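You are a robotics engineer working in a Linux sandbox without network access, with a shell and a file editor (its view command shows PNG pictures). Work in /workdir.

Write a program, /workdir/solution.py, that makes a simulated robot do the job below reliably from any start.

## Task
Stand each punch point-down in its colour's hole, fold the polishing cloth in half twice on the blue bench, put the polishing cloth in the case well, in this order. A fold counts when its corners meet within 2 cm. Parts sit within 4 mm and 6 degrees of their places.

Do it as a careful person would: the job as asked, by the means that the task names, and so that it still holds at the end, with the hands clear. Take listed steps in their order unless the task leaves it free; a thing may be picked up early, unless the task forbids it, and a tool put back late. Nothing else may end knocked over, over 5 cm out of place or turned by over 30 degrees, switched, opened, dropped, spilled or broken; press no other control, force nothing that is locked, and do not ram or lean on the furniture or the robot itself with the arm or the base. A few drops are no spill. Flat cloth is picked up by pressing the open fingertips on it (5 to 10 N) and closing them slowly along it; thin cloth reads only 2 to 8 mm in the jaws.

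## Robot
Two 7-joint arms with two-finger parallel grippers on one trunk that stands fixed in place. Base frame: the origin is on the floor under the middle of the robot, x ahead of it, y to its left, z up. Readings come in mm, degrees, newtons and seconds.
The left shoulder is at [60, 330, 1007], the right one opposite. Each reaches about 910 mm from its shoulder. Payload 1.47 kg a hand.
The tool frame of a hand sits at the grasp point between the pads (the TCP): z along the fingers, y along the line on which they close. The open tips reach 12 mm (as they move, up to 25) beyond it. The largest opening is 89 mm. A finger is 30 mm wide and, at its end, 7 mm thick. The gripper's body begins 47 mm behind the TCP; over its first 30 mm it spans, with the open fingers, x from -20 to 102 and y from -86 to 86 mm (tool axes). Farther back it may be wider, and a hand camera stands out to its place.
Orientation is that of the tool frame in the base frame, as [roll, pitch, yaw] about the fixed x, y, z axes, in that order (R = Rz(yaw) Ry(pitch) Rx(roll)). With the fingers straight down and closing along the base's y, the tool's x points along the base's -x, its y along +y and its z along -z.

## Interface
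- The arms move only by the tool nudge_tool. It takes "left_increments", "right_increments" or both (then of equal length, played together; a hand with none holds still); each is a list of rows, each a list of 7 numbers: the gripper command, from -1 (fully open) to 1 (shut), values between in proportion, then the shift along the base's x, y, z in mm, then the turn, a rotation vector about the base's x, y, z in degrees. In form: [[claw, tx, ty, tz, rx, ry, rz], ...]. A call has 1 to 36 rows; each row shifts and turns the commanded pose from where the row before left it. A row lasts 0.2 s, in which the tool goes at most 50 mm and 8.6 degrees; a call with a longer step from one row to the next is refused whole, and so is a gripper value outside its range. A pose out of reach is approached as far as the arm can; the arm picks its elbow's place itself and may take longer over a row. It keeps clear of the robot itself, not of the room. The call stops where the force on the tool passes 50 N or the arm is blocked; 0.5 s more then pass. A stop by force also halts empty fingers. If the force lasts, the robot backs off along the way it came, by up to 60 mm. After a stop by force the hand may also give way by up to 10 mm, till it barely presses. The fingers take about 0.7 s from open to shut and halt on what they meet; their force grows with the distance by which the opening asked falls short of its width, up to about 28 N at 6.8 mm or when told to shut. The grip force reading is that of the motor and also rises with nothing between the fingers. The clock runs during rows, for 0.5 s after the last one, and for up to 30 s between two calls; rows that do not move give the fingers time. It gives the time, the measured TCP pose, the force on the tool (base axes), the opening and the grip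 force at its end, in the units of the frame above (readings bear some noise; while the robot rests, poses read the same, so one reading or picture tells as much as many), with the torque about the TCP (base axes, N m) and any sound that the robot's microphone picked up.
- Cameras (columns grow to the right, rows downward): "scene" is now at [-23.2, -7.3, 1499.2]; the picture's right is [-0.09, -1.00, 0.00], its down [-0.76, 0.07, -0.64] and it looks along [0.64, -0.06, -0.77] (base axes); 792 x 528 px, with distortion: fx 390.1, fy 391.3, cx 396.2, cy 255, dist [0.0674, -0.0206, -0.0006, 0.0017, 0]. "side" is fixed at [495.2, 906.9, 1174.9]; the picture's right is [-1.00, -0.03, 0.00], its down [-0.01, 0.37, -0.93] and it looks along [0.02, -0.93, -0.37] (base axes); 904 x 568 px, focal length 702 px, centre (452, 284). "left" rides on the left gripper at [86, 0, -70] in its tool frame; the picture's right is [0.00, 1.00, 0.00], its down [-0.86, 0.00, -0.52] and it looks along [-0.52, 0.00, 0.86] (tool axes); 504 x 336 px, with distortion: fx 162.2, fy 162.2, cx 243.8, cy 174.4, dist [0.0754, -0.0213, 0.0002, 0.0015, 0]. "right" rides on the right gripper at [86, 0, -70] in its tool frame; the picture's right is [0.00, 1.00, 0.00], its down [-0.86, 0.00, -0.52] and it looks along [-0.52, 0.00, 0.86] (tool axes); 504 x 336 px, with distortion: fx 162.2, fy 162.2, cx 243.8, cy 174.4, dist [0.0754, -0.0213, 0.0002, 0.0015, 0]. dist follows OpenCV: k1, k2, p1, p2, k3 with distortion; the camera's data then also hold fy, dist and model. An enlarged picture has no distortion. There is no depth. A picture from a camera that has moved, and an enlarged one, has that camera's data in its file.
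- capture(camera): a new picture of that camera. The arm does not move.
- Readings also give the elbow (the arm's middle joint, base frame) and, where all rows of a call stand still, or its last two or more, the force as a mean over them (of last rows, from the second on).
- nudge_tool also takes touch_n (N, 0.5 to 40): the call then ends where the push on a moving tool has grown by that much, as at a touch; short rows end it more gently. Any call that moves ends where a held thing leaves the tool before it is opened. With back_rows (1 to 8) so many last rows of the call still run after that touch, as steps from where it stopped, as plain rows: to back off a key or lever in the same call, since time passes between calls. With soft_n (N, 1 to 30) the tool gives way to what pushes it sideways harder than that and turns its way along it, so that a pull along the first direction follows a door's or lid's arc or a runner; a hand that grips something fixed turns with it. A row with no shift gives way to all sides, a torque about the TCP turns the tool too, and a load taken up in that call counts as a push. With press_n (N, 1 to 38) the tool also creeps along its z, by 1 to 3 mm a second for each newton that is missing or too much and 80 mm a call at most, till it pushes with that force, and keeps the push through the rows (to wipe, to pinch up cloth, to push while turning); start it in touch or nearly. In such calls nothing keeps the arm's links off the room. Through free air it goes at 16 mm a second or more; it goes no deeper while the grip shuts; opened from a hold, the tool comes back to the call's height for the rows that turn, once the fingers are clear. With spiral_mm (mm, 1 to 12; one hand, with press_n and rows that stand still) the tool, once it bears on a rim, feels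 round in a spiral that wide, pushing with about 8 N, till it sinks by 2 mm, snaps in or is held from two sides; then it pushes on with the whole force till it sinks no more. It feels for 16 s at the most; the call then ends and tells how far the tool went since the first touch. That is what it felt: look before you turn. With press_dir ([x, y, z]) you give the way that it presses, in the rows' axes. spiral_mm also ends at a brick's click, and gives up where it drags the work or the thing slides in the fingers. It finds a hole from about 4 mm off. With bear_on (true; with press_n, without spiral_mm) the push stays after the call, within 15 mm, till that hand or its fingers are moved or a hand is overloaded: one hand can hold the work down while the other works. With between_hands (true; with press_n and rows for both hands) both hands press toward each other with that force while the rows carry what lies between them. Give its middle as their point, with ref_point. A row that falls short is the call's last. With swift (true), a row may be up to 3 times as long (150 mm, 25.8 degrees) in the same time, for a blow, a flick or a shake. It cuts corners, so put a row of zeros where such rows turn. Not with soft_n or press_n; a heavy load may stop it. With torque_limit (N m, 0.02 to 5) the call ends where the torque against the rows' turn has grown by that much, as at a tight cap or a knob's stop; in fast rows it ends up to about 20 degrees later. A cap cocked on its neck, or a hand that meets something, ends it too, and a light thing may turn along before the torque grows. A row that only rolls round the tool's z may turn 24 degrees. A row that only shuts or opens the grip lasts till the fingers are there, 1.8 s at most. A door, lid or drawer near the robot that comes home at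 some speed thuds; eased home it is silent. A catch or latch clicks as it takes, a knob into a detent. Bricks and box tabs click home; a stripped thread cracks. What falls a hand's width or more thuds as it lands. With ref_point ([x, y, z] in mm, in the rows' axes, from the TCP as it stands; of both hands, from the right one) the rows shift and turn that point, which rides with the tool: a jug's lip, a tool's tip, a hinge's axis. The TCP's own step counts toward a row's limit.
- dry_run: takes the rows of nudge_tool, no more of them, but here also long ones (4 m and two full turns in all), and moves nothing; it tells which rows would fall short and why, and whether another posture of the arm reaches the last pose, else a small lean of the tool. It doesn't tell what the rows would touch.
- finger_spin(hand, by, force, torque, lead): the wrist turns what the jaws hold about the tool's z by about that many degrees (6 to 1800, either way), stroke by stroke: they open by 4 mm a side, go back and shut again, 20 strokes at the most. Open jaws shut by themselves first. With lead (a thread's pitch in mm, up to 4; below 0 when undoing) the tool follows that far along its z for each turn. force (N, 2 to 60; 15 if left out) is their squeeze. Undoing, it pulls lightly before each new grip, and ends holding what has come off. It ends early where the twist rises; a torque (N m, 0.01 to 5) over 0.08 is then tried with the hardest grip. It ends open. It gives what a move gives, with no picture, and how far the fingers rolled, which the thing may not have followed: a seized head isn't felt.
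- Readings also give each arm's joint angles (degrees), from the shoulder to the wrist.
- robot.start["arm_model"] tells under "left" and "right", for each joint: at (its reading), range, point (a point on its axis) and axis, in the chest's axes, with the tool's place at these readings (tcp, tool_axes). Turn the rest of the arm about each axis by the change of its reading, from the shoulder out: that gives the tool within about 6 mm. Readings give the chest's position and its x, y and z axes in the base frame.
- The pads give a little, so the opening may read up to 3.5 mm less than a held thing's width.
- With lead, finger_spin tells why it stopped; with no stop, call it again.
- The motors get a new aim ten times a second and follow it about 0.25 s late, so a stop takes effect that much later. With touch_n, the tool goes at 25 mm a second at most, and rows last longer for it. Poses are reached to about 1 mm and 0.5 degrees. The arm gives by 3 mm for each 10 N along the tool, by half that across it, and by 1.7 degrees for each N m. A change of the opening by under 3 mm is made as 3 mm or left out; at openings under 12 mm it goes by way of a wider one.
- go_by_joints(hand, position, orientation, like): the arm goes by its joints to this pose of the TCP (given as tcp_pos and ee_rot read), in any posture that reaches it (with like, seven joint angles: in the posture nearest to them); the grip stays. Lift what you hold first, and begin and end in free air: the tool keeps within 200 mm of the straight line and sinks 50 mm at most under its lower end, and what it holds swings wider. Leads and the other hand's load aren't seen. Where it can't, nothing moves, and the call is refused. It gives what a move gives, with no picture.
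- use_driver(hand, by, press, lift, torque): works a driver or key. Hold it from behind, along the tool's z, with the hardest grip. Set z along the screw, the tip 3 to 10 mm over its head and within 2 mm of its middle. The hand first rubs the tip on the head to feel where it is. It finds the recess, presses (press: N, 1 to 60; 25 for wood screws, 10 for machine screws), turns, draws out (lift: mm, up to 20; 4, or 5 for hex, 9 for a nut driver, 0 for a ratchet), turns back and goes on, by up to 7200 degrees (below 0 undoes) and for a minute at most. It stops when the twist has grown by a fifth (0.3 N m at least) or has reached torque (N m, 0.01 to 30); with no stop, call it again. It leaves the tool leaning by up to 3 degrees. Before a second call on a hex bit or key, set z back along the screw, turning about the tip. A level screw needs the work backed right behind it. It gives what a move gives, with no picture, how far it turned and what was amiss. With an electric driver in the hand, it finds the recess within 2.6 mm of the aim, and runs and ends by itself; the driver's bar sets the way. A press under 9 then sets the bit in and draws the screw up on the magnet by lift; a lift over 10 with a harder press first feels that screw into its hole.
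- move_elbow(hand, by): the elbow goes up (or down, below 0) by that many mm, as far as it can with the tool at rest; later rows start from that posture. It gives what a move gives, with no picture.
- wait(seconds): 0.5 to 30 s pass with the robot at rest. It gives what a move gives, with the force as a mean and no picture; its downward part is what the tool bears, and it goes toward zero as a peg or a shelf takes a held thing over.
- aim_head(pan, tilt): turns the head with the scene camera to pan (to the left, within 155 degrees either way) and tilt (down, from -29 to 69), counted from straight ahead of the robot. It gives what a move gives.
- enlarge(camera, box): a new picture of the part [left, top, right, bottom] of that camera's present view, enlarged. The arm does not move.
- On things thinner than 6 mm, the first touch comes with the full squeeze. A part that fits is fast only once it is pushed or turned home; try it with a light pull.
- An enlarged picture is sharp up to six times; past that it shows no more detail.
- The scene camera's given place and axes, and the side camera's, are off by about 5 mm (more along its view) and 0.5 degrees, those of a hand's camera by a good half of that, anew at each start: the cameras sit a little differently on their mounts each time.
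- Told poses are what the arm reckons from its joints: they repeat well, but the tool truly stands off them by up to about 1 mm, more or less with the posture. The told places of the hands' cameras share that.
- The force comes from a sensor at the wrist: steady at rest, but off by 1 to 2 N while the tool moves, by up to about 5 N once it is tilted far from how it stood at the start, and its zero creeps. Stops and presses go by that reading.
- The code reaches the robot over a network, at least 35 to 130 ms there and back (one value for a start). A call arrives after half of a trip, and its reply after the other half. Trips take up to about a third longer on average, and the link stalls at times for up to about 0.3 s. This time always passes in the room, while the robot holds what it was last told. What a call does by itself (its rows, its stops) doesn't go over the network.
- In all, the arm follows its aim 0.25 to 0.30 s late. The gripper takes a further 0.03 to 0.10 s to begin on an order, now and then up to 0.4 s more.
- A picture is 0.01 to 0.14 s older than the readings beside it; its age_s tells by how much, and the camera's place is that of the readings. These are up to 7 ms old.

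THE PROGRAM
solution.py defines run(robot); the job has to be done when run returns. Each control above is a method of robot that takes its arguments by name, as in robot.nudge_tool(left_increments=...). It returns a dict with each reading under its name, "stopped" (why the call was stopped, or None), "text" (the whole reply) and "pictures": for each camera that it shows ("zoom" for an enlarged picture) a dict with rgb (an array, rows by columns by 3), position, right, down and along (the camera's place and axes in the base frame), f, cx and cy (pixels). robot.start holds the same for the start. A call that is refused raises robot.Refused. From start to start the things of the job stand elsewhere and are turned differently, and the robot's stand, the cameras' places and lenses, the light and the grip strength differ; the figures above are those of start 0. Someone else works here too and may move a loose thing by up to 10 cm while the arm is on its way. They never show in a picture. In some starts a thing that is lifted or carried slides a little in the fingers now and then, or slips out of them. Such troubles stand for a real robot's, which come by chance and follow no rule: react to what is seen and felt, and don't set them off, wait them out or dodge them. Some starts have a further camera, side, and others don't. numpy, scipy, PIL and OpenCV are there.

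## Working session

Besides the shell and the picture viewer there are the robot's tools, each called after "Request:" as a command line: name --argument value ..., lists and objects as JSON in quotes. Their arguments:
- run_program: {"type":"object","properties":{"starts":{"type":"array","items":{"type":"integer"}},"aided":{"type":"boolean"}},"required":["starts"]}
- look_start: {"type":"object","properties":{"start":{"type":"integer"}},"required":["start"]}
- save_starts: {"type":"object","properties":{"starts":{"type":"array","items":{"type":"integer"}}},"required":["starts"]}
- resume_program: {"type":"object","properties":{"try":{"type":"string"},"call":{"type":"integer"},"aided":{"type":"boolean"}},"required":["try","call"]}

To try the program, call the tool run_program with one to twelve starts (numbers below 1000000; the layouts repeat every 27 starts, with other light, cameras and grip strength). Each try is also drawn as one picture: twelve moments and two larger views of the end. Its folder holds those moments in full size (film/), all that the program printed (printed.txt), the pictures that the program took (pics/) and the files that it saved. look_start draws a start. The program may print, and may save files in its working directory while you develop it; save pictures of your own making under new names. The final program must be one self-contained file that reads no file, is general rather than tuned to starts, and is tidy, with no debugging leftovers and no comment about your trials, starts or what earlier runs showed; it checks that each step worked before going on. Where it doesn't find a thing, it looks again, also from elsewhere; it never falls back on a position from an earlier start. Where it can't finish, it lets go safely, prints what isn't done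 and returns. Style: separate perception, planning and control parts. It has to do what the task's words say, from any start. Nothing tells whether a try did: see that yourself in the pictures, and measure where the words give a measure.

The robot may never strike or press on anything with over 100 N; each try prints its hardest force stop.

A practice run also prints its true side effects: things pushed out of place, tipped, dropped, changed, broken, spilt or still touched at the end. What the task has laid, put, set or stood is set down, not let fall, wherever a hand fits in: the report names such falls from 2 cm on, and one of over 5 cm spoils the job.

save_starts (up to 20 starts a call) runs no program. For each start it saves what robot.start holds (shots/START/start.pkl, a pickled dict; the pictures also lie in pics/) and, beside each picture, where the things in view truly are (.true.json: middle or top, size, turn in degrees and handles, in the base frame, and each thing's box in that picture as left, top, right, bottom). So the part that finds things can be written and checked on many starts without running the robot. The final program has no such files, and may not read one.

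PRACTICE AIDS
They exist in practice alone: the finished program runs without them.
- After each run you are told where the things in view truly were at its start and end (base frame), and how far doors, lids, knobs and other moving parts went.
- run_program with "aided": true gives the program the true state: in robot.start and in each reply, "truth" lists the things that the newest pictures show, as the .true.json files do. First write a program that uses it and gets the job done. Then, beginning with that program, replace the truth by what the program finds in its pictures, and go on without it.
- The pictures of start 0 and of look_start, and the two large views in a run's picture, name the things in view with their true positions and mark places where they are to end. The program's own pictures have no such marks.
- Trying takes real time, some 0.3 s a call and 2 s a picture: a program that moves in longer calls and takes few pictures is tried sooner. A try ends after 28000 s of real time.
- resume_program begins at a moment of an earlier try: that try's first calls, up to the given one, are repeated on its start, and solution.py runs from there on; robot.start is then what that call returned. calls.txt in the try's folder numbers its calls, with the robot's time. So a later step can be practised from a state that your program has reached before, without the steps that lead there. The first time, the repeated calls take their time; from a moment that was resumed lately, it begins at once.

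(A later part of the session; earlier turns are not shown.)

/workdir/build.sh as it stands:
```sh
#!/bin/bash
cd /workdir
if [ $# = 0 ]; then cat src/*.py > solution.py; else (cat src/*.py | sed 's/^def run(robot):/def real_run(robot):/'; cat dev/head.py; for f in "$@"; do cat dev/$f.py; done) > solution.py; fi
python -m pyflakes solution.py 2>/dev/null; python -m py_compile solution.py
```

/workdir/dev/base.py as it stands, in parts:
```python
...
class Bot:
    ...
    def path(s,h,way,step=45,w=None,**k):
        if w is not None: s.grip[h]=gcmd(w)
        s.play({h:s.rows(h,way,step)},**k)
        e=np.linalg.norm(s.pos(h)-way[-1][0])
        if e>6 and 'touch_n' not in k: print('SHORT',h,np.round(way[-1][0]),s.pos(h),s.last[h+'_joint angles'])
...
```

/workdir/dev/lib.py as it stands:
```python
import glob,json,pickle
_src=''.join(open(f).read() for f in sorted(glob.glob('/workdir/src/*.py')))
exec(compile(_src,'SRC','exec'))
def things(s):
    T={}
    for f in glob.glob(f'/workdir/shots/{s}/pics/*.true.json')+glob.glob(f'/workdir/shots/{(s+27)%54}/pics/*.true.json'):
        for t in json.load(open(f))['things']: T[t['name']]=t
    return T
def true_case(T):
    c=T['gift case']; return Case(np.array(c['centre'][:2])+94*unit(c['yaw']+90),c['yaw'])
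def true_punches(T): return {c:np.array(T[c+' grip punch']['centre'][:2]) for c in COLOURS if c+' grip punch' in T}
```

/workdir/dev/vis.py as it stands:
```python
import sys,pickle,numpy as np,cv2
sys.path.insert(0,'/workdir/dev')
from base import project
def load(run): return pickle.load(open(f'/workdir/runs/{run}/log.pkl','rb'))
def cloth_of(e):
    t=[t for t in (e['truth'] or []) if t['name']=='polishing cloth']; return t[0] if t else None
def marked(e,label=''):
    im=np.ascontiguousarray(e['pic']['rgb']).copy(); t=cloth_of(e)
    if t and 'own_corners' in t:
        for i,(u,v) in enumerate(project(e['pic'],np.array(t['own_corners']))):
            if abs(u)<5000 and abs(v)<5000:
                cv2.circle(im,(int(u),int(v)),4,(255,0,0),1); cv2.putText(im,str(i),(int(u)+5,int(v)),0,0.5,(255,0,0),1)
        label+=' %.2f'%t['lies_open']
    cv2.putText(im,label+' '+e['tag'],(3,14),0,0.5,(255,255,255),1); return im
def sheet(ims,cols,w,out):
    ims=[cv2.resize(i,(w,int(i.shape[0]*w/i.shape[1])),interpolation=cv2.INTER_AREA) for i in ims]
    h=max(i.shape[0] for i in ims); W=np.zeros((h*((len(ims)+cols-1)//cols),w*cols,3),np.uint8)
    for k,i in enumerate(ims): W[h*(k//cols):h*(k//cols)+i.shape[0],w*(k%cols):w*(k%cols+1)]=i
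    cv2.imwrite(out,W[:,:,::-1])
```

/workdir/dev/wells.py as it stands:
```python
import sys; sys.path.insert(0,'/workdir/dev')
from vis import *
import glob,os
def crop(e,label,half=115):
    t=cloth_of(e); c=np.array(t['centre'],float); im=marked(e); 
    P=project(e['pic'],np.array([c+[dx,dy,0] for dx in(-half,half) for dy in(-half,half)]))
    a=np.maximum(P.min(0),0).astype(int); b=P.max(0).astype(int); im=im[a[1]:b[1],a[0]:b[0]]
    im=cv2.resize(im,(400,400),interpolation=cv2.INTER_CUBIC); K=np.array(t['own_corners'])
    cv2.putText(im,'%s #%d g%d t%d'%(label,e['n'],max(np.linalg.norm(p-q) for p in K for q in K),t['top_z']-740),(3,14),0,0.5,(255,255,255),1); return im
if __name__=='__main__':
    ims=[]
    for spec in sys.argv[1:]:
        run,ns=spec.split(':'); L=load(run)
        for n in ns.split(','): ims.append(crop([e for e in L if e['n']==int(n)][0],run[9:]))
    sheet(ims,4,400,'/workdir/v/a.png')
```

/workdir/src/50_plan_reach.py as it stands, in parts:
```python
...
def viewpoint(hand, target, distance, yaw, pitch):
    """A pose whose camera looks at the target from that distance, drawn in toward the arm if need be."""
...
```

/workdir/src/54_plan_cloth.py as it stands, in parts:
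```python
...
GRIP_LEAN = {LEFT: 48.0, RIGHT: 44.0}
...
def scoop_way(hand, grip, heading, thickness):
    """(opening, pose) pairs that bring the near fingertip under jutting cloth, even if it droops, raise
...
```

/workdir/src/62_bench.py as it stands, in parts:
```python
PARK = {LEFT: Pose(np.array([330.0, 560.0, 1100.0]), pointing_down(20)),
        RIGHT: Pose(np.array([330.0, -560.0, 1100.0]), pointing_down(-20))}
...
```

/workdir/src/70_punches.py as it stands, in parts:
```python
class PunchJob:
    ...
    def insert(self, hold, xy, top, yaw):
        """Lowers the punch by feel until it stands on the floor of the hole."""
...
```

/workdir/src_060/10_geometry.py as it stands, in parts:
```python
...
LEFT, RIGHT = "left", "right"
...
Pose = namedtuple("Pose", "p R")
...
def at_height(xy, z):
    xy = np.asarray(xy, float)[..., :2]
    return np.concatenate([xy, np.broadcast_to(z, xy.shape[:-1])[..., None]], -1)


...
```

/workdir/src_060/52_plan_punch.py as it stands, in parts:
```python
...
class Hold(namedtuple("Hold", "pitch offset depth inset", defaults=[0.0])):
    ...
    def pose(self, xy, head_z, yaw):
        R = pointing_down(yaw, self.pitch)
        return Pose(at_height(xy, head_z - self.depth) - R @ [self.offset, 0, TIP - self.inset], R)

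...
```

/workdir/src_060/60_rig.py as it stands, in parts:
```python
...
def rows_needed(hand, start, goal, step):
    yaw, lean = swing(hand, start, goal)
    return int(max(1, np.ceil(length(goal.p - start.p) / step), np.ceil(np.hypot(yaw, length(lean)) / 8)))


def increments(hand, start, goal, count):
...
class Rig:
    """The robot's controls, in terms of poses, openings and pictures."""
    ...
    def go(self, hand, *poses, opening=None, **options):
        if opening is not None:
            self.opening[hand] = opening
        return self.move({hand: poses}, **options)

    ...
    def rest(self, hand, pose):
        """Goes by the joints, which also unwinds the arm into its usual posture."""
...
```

View /workdir/v/a.png

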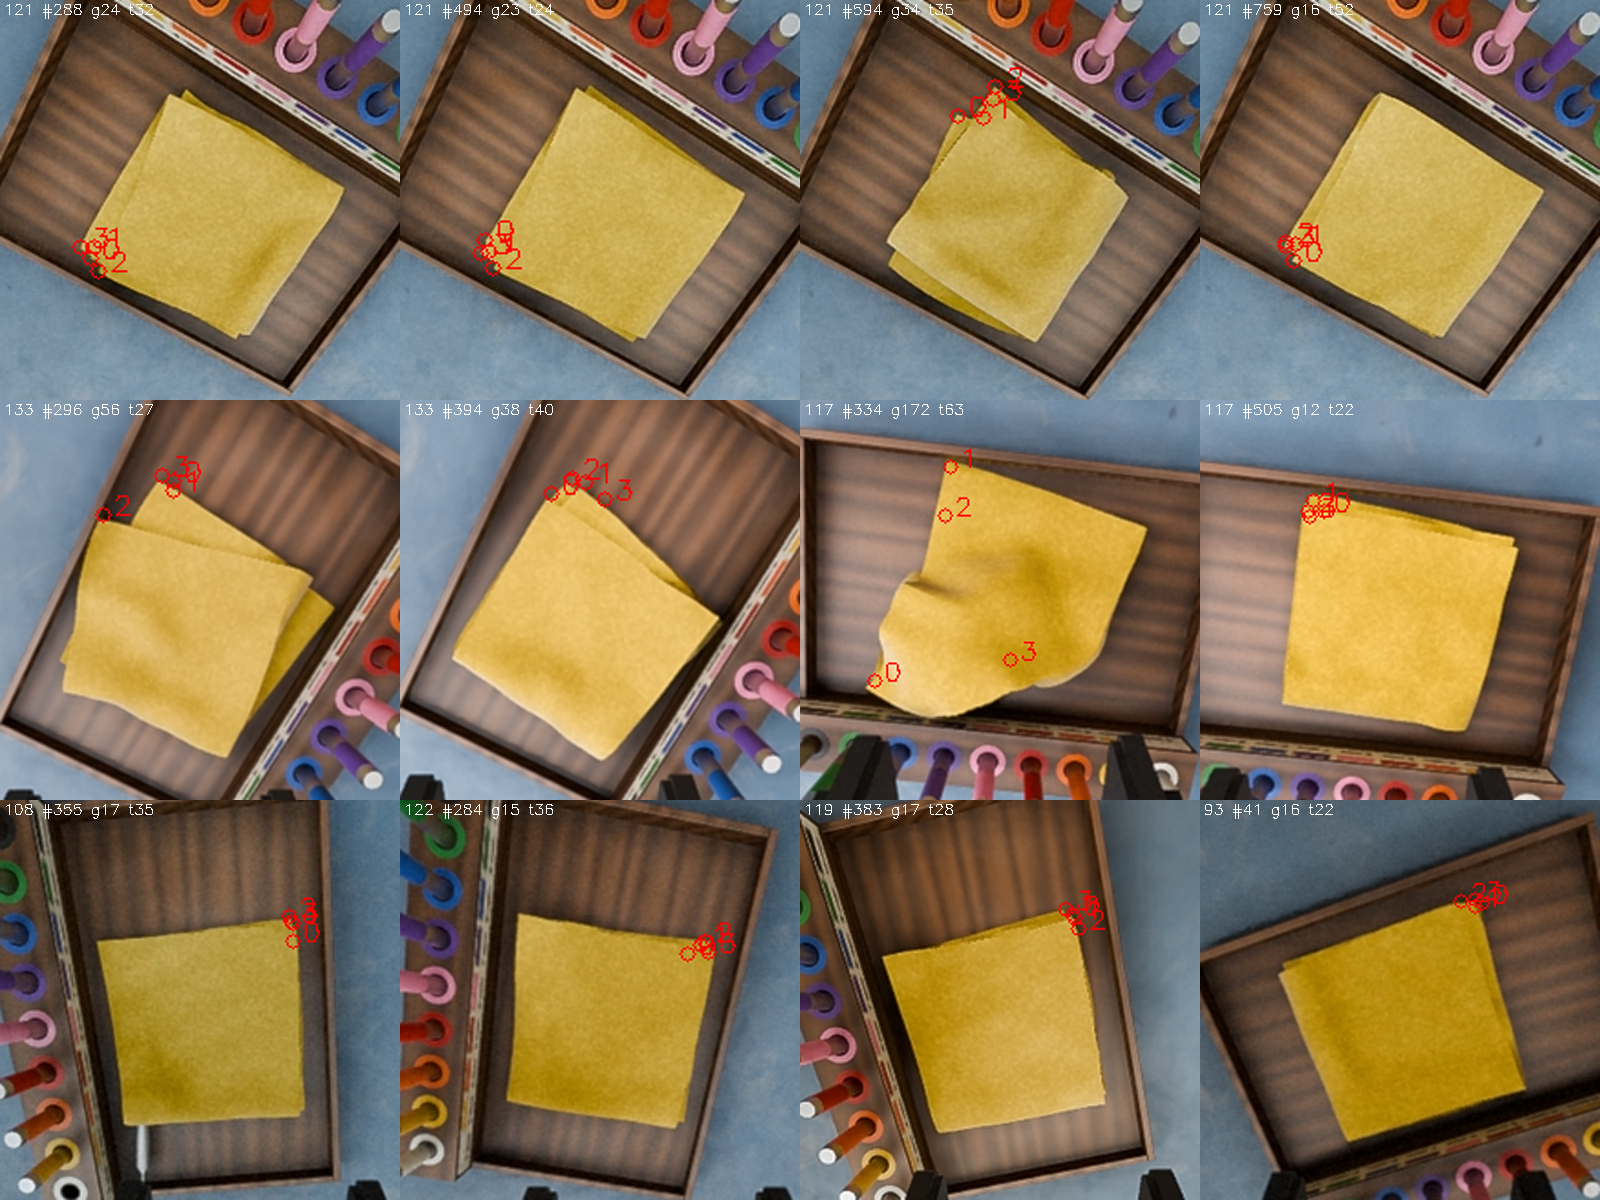

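```bash
cd /workdir; cat > dev/calls.py <<'E'
import sys,pickle,numpy as np
run,a,b,h=sys.argv[1],int(sys.argv[2]),int(sys.argv[3]),sys.argv[4]
for c in pickle.load(open(f'/workdir/runs/{run}/calls.pkl','rb')):
    if a<=c['n']<=b:
        r=c['r']; k=c['k']; rows=k.get(h+'_increments')
        print(c['n'],r['time_s'],c['name'][:6],'/'.join(w for w in c['who'][-4:] if w not in('play','move','go','call')),len(rows) if rows else '-',r[h+'_tcp_pos'],r[h+'_ee_rot'],'F',r[h+'_contact_force'],'w',r[h+'_gripper_width'],r[h+'_finger_force'],(r['stopped'] or '')[:50])
E
python dev/calls.py 064_start133 280 293 right; echo;  python dev/calls.py 064_start119 303 312 left; echo; python dev/calls.py 064_start117 318 331 right; echo; python dev/calls.py 064_start121 480 491 left
```

```text
281 466.5 nudge_ park - [330.9, -560.1, 1099.9] [179.9, -0.1, -20.0] F [-0.2, -0.4, 0.5] w 50.2 0.1 
282 468.4 go_by_ stow/give_way/park/rest - [331.1, -559.8, 1100.0] [179.9, -0.1, -20.0] F [-0.1, 0.0, 0.5] w 50.2 0.1 
283 472.4 nudge_ travel 17 [291.0, 91.1, 868.1] [136.0, 0.4, 89.9] F [0.2, -1.0, 0.9] w 50.2 0.0 
284 475.1 nudge_ scoop 7 [340.6, 90.6, 755.2] [136.0, -0.2, 90.0] F [0.3, -0.5, 1.0] w 80.2 0.2 
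285 477.1 nudge_ do/stow/scoop 7 [308.3, 91.1, 763.9] [135.8, -0.5, 90.2] F [1.6, -0.5, 5.4] w 4.6 27.8 
286 483.5 nudge_ stow 28 [831.4, -107.1, 1045.5] [134.3, -0.2, 81.0] F [0.4, -1.0, 0.2] w 3.4 28.0 
287 484.3 nudge_ travel 1 [831.5, -108.4, 1047.5] [134.4, -0.3, 81.0] F [0.3, -0.7, 0.8] w 3.4 28.0 
288 486.2 nudge_ stow 6 [828.2, -106.9, 859.4] [124.7, -0.1, 80.9] F [0.4, -0.8, 1.0] w 3.4 28.1 
289 489.8 nudge_ stow 15 [636.8, -77.1, 778.2] [145.0, 0.1, 81.0] F [1.0, -0.6, 2.5] w 4.2 27.5 
290 490.8 nudge_ do/stow/release 2 [656.8, -80.3, 792.4] [145.0, 0.1, 81.1] F [0.3, -0.5, 0.8] w 50.5 0.0 
291 491.7 nudge_ stow/release 1 [637.1, -77.1, 820.7] [145.2, -0.2, 80.8] F [-0.2, -0.5, 0.5] w 50.5 0.0 
292 492.6 nudge_ release/lift 1 [637.3, -77.4, 866.8] [145.2, -0.2, 80.8] F [0.8, -0.3, 0.6] w 50.5 0.1 
293 495.6 nudge_ travel 12 [660.6, -76.4, 1033.9] [179.6, -15.0, 19.2] F [0.3, -0.3, 0.6] w 50.5 0.2 

303 535.1 nudge_ travel 9 [293.7, 599.8, 1082.3] [179.9, -15.2, 0.1] F [0.7, 0.6, 0.4] w 88.7 0.0 
305 539.7 nudge_ scoop 19 [236.3, 601.1, 757.2] [131.9, 0.3, 89.1] F [1.0, 0.5, -0.4] w 80.0 0.1 
306 542.2 nudge_ do/fold_again/scoop 7 [203.1, 600.6, 759.4] [131.7, 0.0, 89.2] F [1.9, 0.2, 4.8] w 12.5 26.5 
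307 545.4 nudge_ fold_again 9 [340.1, 599.9, 876.4] [-179.9, -0.1, 89.8] F [0.6, 0.8, 0.1] w 11.6 25.0 
309 547.7 nudge_ fold_again 8 [474.3, 598.2, 779.4] [-170.1, 0.1, 89.4] F [0.6, 0.5, 0.4] w 11.3 24.3 
310 549.5 nudge_ do/fold_again/release 2 [459.7, 598.1, 780.7] [-170.0, 0.1, 89.4] F [0.4, 0.8, 0.5] w 60.0 0.0 
311 550.3 nudge_ fold_again/release 1 [465.4, 598.1, 815.5] [-170.0, 0.1, 89.4] F [0.5, 0.1, 0.3] w 60.0 0.0 
312 551.1 nudge_ release/lift 1 [465.2, 597.9, 859.6] [-170.0, 0.1, 89.4] F [0.1, 0.4, 0.3] w 60.0 0.2 

319 594.6 nudge_ park - [331.2, -559.8, 1100.0] [-179.8, 0.1, -20.0] F [0.4, 0.3, -0.2] w 49.6 0.2 
320 597.3 go_by_ stow/give_way/park/rest - [331.2, -559.8, 1100.0] [-179.8, 0.1, -20.1] F [0.6, 0.6, 0.0] w 49.6 0.1 
321 602.2 nudge_ travel 17 [340.8, 89.0, 868.5] [135.8, 0.1, 90.3] F [0.3, 0.6, -0.1] w 49.6 0.1 
322 604.2 nudge_ scoop 7 [389.3, 90.1, 754.9] [136.4, 0.1, 90.3] F [0.1, 0.4, -0.2] w 79.6 0.1 
323 606.2 nudge_ do/stow/scoop 7 [356.6, 90.2, 761.5] [136.3, 0.0, 90.2] F [0.2, 0.0, 0.7] w 12.8 27.7 
324 612.4 nudge_ stow 23 [692.5, 30.6, 1047.1] [-130.4, -15.5, 13.6] F [0.7, 0.3, -0.2] w 12.4 26.9 
325 614.0 nudge_ travel 1 [693.1, 28.2, 1044.6] [-130.3, -15.0, 13.5] F [0.6, 0.3, -0.2] w 12.4 26.7 
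326 615.9 nudge_ stow 6 [694.8, 27.9, 858.4] [-122.4, -8.8, 14.2] F [0.2, 0.5, -0.3] w 12.4 26.2 
327 619.7 nudge_ stow 15 [742.0, -160.3, 778.6] [-144.9, -10.1, 14.3] F [0.6, 0.8, 0.2] w 12.4 26.7 
328 620.7 nudge_ do/stow/release 2 [734.7, -140.6, 792.6] [-144.9, -10.1, 14.3] F [0.2, 0.4, 0.3] w 50.0 0.1 
329 622.3 nudge_ stow/release 1 [734.6, -161.3, 821.0] [-144.9, -10.1, 14.3] F [0.5, 0.6, 0.1] w 50.0 0.1 
330 623.8 nudge_ release/lift 1 [734.5, -161.6, 865.3] [-144.9, -10.2, 14.3] F [0.7, 0.1, 0.3] w 50.0 0.0 
331 626.6 nudge_ travel 7 [703.0, -99.6, 1035.3] [-179.8, -14.8, 19.9] F [0.7, 0.3, 0.5] w 50.0 0.0 

481 863.5 nudge_ travel 15 [287.8, 599.0, 870.3] [132.0, 0.4, 90.0] F [-1.1, 0.9, 0.0] w 88.8 0.1 
482 865.5 nudge_ scoop 7 [335.8, 598.1, 755.9] [132.1, -0.1, 90.1] F [-1.3, 0.8, -0.2] w 80.0 0.1 
483 867.5 nudge_ do/stow/scoop 7 [306.9, 599.2, 763.0] [131.3, 0.0, 89.7] F [0.9, 0.1, 8.5] w 6.1 27.3 
484 874.9 nudge_ stow 34 [715.3, 53.0, 1046.5] [136.0, 0.0, 118.1] F [-0.5, 0.4, 0.0] w 4.8 28.1 
485 875.6 nudge_ travel 1 [717.2, 51.4, 1048.1] [135.1, 0.2, 117.5] F [-0.9, 0.6, -0.1] w 4.8 29.0 
486 877.5 nudge_ stow 6 [713.7, 50.3, 858.6] [124.7, -0.2, 117.6] F [-1.1, 1.0, 0.0] w 4.8 27.8 
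487 881.1 nudge_ stow 15 [543.2, -38.9, 779.4] [144.8, -0.1, 117.6] F [0.1, 0.5, 1.1] w 4.8 27.4 
488 882.1 nudge_ do/stow/release 2 [560.9, -29.6, 793.2] [145.1, 0.2, 117.5] F [-0.5, 0.2, -0.1] w 49.6 0.0 
489 883.6 nudge_ stow/release 1 [544.5, -38.1, 822.0] [145.1, -0.2, 117.7] F [-0.4, 0.1, -0.2] w 49.6 0.0 
490 884.4 nudge_ release/lift 1 [543.3, -39.2, 867.8] [145.2, 0.0, 117.6] F [-0.4, 0.3, 0.0] w 49.6 0.0 
491 889.5 nudge_ travel 22 [545.8, 54.1, 1032.9] [179.8, -15.3, -32.1] F [-0.6, -0.4, -0.3] w 49.6 0.2 
```

```bash
cd /workdir; python dev/wells.py 064_start119:298,304,314,344,354 064_start117:304,318 064_start121:713,720,730,580 064_start133:280
```

```text
(no output)
```

View /workdir/v/a.png

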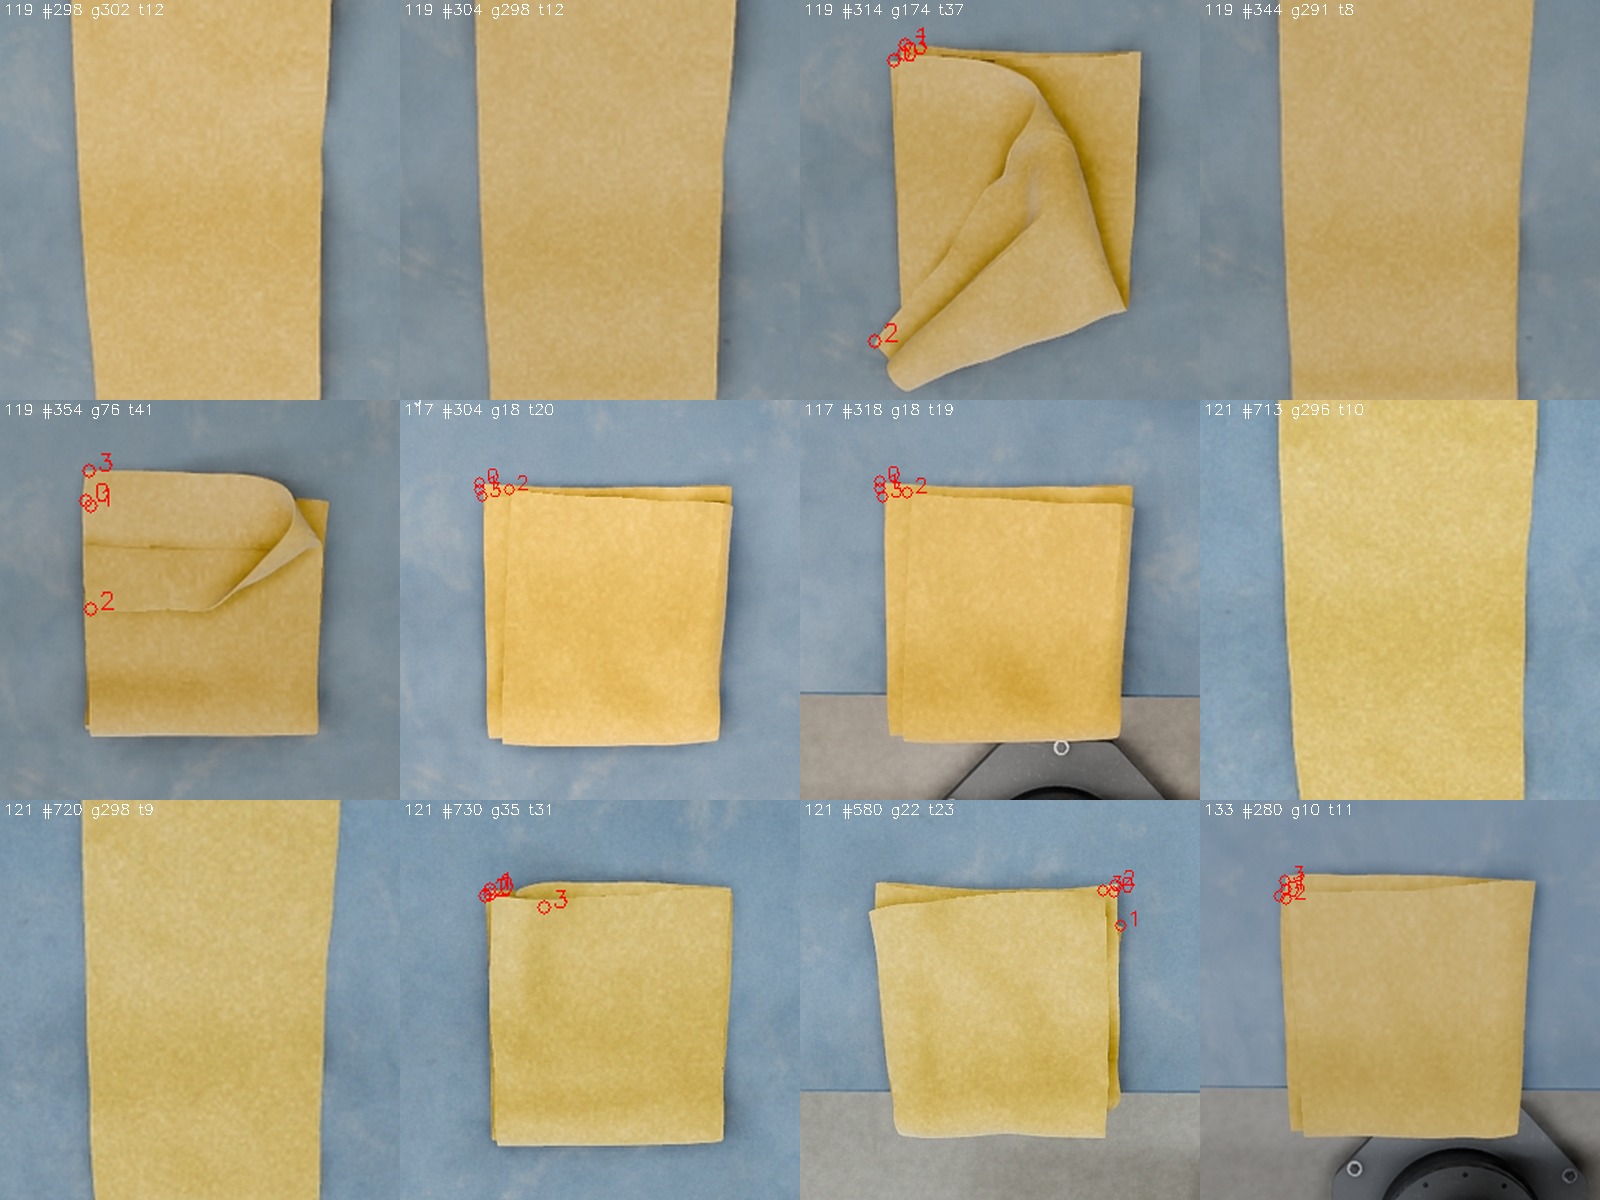

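```bash
cd /workdir; cat > dev/s3.py <<'E'

def trial(S):
    rig=Rig(S)
    for hand in (LEFT,RIGHT):
        rig.rest(LEFT,PARK[LEFT]); rig.rest(RIGHT,PARK[RIGHT])
        for edge in ((232,282,332,432) if hand==LEFT else (282,332,382,432)):
            for lane in ((600,680) if hand==LEFT else (90,0)):
                if hand==LEFT: rig.go(hand,viewpoint(hand,at_height([edge+40-117,lane],740),450,0,15))
                out=[]
                for lean in (48,55,62,70,78):
                    GRIP_LEAN[hand]=lean; w=scoop_way(hand,np.array([edge-6,lane]),0,4); w=[p for _,p in w[:3]]; w=[w[0]]+[Pose(p.p-[0,0,10],p.R) for p in w[1:]]; rows=[]
                    for s,g in zip((rig.pose(hand),*w),w): rows+=[[-0.8,*map(float,r)] for r in increments(hand,s,g,-(-rows_needed(hand,s,g,150)//2))]
                    t=S.dry_run(**{hand+'_increments':rows})['text']
                    out.append('%d:%s'%(lean,'ok' if 'every row is in reach' in t else 'NO'))
                    if 'every row is in reach' not in t and not any('NO' in o for o in out[:-1]): why=t[:330].replace('\n',' ')
                print(hand,edge,lane,*out,why if any('NO' in o for o in out) else '')
E
./build.sh s3
```

```text
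(no output)
```

Request:
run_program --starts '[8]' --aided true

```text
start 8: the program ran to its end; ended at 26 s after 92 calls; force stops 0; side effects: none; picture: runs/065_start8/film.png
truly, at the start (base frame, mm): gift case middle [686.0, -80.0, 771.0], turned 92.0 degrees; white grip punch middle [738.0, -380.0, 802.0], turned -80.0 degrees; yellow grip punch middle [615.0, -401.0, 804.0], turned -80.0 degrees; orange grip punch middle [799.0, -369.0, 806.0], turned -80.0 degrees; red grip punch middle [677.0, -390.0, 808.0], turned -80.0 degrees; pink grip punch middle [829.0, -364.0, 810.0], turned -80.0 degrees; purple grip punch middle [585.0, -406.0, 812.0], turned -80.0 degrees; blue grip punch middle [707.0, -385.0, 814.0], turned -80.0 degrees; green grip punch middle [768.0, -374.0, 816.0], turned -80.0 degrees; black grip punch middle [646.0, -395.0, 818.0], turned -80.0 degrees; polishing cloth middle [677.0, 242.0, 758.0], its own corners [[698.0, 310.0, 741.0], [770.0, 245.0, 741.0], [744.0, 148.0, 744.0], [597.0, 285.0, 741.0]], 35% lying open; blue bench top [855.0, 50.0, 740.0], turned -90.0 degrees; case well top [705.0, -79.0, 746.0], turned 92.0 degrees; tempering block middle [707.0, -385.0, 771.0], turned 10.0 degrees
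truly, at the end (base frame, mm): gift case middle [686.0, -80.0, 771.0], turned 92.0 degrees; white grip punch middle [738.0, -380.0, 802.0], turned -80.0 degrees; yellow grip punch middle [615.0, -401.0, 804.0], turned -80.0 degrees; orange grip punch middle [799.0, -369.0, 806.0], turned -80.0 degrees; red grip punch middle [677.0, -390.0, 808.0], turned -80.0 degrees; pink grip punch middle [829.0, -364.0, 810.0], turned -80.0 degrees; purple grip punch middle [585.0, -406.0, 812.0], turned -80.0 degrees; blue grip punch middle [707.0, -385.0, 814.0], turned -80.0 degrees; green grip punch middle [768.0, -374.0, 816.0], turned -80.0 degrees; black grip punch middle [646.0, -395.0, 818.0], turned -80.0 degrees; polishing cloth middle [677.0, 242.0, 758.0], its own corners [[698.0, 310.0, 741.0], [770.0, 245.0, 741.0], [744.0, 148.0, 744.0], [597.0, 285.0, 741.0]], 35% lying open; blue bench top [855.0, 50.0, 740.0], turned -90.0 degrees; case well top [705.0, -79.0, 746.0], turned 92.0 degrees
left 232 600 48:ok 55:ok 62:ok 70:ok 78:ok 
left 232 680 48:ok 55:ok 62:ok 70:ok 78:ok 
left 282 600 48:ok 55:ok 62:ok 70:ok 78:ok 
left 282 680 48:ok 55:ok 62:ok 70:ok 78:ok 
left 332 600 48:ok 55:ok 62:ok 70:ok 78:ok 
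left 332 680 48:ok 55:ok 62:ok 70:ok 78:ok 
left 432 600 48:ok 55:ok 62:ok 70:ok 78:ok 
left 432 680 48:ok 55:ok 62:ok 70:ok 78:ok 
right 282 90 48:NO 55:NO 62:NO 70:NO 78:NO right hand would fall short: row 9, 10 (row 9: the arm would meet the robot's body; short by 25.0 mm and 0.0 degrees; another posture of the arm reaches the last pose)
right 282 0 48:NO 55:NO 62:NO 70:NO 78:NO right hand would fall short: row 9, 10 (row 9: the arm would meet the robot's body; short by 24.0 mm and 0.0 degrees; another posture of the arm reaches the last pose)
right 332 90 48:ok 55:ok 62:ok 70:NO 78:NO right hand would fall short: row 10 (row 10: the arm would meet the robot's body; short by 5.0 mm and 0.0 degrees; another posture of the arm reaches the last pose)
right 332 0 48:ok 55:ok 62:ok 70:NO 78:NO right hand would fall short: row 10 (row 10: the arm would meet the robot's body; short by 5.0 mm and 0.0 degrees; another posture of the arm reaches the last pose)
right 382 90 48:ok 55:ok 62:ok 70:ok 78:NO right hand would fall short: row 10, 11 (row 10: the arm would meet the robot's body; short by 14.0 mm and 0.0 degrees; another posture of the arm reaches the last pose)
right 382 0 48:ok 55:ok 62:ok 70:ok 78:NO right hand would fall short: row 10, 11 (row 10: the arm would meet the robot's body; short by 14.0 mm and 0.0 degrees; another posture of the arm reaches the last pose)
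right 432 90 48:ok 55:ok 62:ok 70:ok 78:ok 
right 432 0 48:ok 55:ok 62:ok 70:ok 78:ok 
sim 22.8 real 98 calls 92
```

View /workdir/runs/064_start119/film.png

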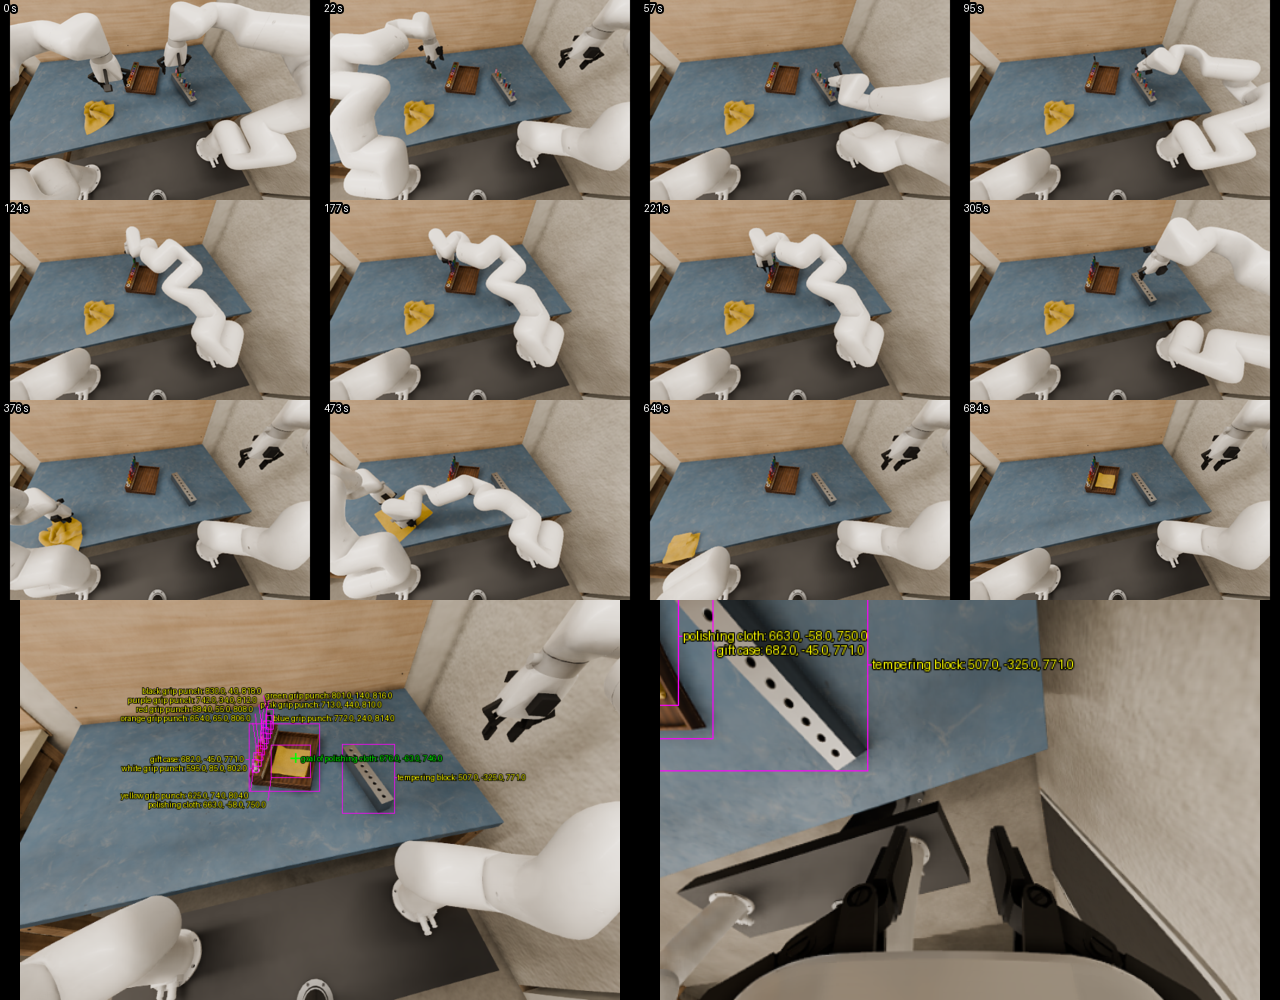

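```bash
cd /workdir; cat > /tmp/p1.py <<'E'
exec(open('/workdir/dev/lib.py').read())
import sys; sys.path.insert(0,'/workdir/dev')
from vis import *
L=load('064_start108'); print([(e['n'],e['tag']) for e in L if e['n']<222])
sheet([marked(e,str(e['n'])) for e in L if e['n'] in (33,40,45,150,210,216,220) ]+[marked(e,str(e['n'])) for e in load('064_start119') if e['n'] in (40,45,54,55,56,57,163,171)],4,480,'/workdir/v/a.png')
E
python /tmp/p1.py; sed -n 23,45p runs/064_start119/printed.txt | cut -c1-150
```

```text
[(5, 'overviews'), (7, 'look_into'), (8, 'look_into'), (10, 'view_rings'), (12, 'view_rings'), (14, 'view_rings'), (15, 'locate_edge'), (17, 'locate_edge'), (21, 'look_into'), (22, 'look_into'), (24, 'view_rings'), (26, 'view_rings'), (28, 'view_rings'), (31, 'overviews'), (33, 'view_rack'), (35, 'see_punch'), (40, 'place'), (42, 'look_into'), (45, 'place'), (50, 'see_punch'), (52, 'see_punch'), (57, 'place'), (62, 'see_punch'), (64, 'see_punch'), (69, 'place'), (74, 'see_punch'), (76, 'see_punch'), (81, 'place'), (86, 'see_punch'), (88, 'see_punch'), (93, 'place'), (98, 'see_punch'), (100, 'see_punch'), (105, 'place'), (110, 'see_punch'), (112, 'see_punch'), (117, 'place'), (122, 'see_punch'), (124, 'see_punch'), (129, 'place'), (134, 'see_punch'), (136, 'see_punch'), (141, 'place'), (146, 'see_punch'), (148, 'look_into'), (150, 'check_holes'), (152, 'see_punch'), (157, 'place'), (167, 'place'), (176, 'place'), (185, 'place'), (194, 'place'), (206, 'view_rack'), (208, 'look_into'), (210, 'check_holes'), (212, 'view_rack'), (214, 'look_into'), (216, 'check_holes'), (218, 'look_into'), (220, 'check_holes')]
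#187 314  spots 0.00 0.00 0.00
#191 322  spots 0.00 0.00 0.00
#193 325  spots 0.00 0.00 0.00
#197 331  spots 0.00 0.00 0.02
#199 335  spots 0.00 0.00 0.00
Trouble: the green punch has fallen and is nowhere to be seen
#201 341 case [711.7, 45.9] 341.5
#203 343 holes 9 {}
#207 352 case [711.8, 46.1] 341.0
#216 364 cloth [424.0, 310.3] | open 0.42 top 50 d [89, 244, 253]  
#216 364 flat? 0.397 [200.3, 216.3, 155.6, 128.5]
#222 373 cloth [327.2, 498.9] | open 0.45 top 39 d [97, 247, 291]  
#222 373 corner [439.6, 480.8] 186.1 3.9
#229 390 cloth [446.8, 406.9] | open 0.67 top 15 d [145, 293, 415]  
#229 390 flat? 0.633 [287.2, 145.4, 288.8, 287.5]
#235 402 cloth [330.5, 488.3] | open 0.66 top 16 d [150, 289, 413]  
#235 402 corner [464.1, 502.5] 184.4 3.9
#242 419 cloth [446.6, 406.2] | open 0.97 top 9 d [287, 393, 421] [1, 1, 6, 1] 
#242 419 flat? 0.935 [282.7, 281.5, 285.0, 285.8]
#264 457 cloth [449.1, 404.7] | open 1.00 top 5 d [290, 406, 422] [1, 1, 1, 1] 
#264 457 tent [450.6, 405.2] -51.5 [10.0, 11.0, 14.0, 16.0, 15.0, 4.0, 0.0, 0.0]
#273 482  hold (2.9, 18.5) (2.3, 19.4)
#282 499 cloth [490.7, 351.4] | open 0.52 top 17 d [7, 10, 289, 296, 296, 303] [3, 1, 1, 3] 
```

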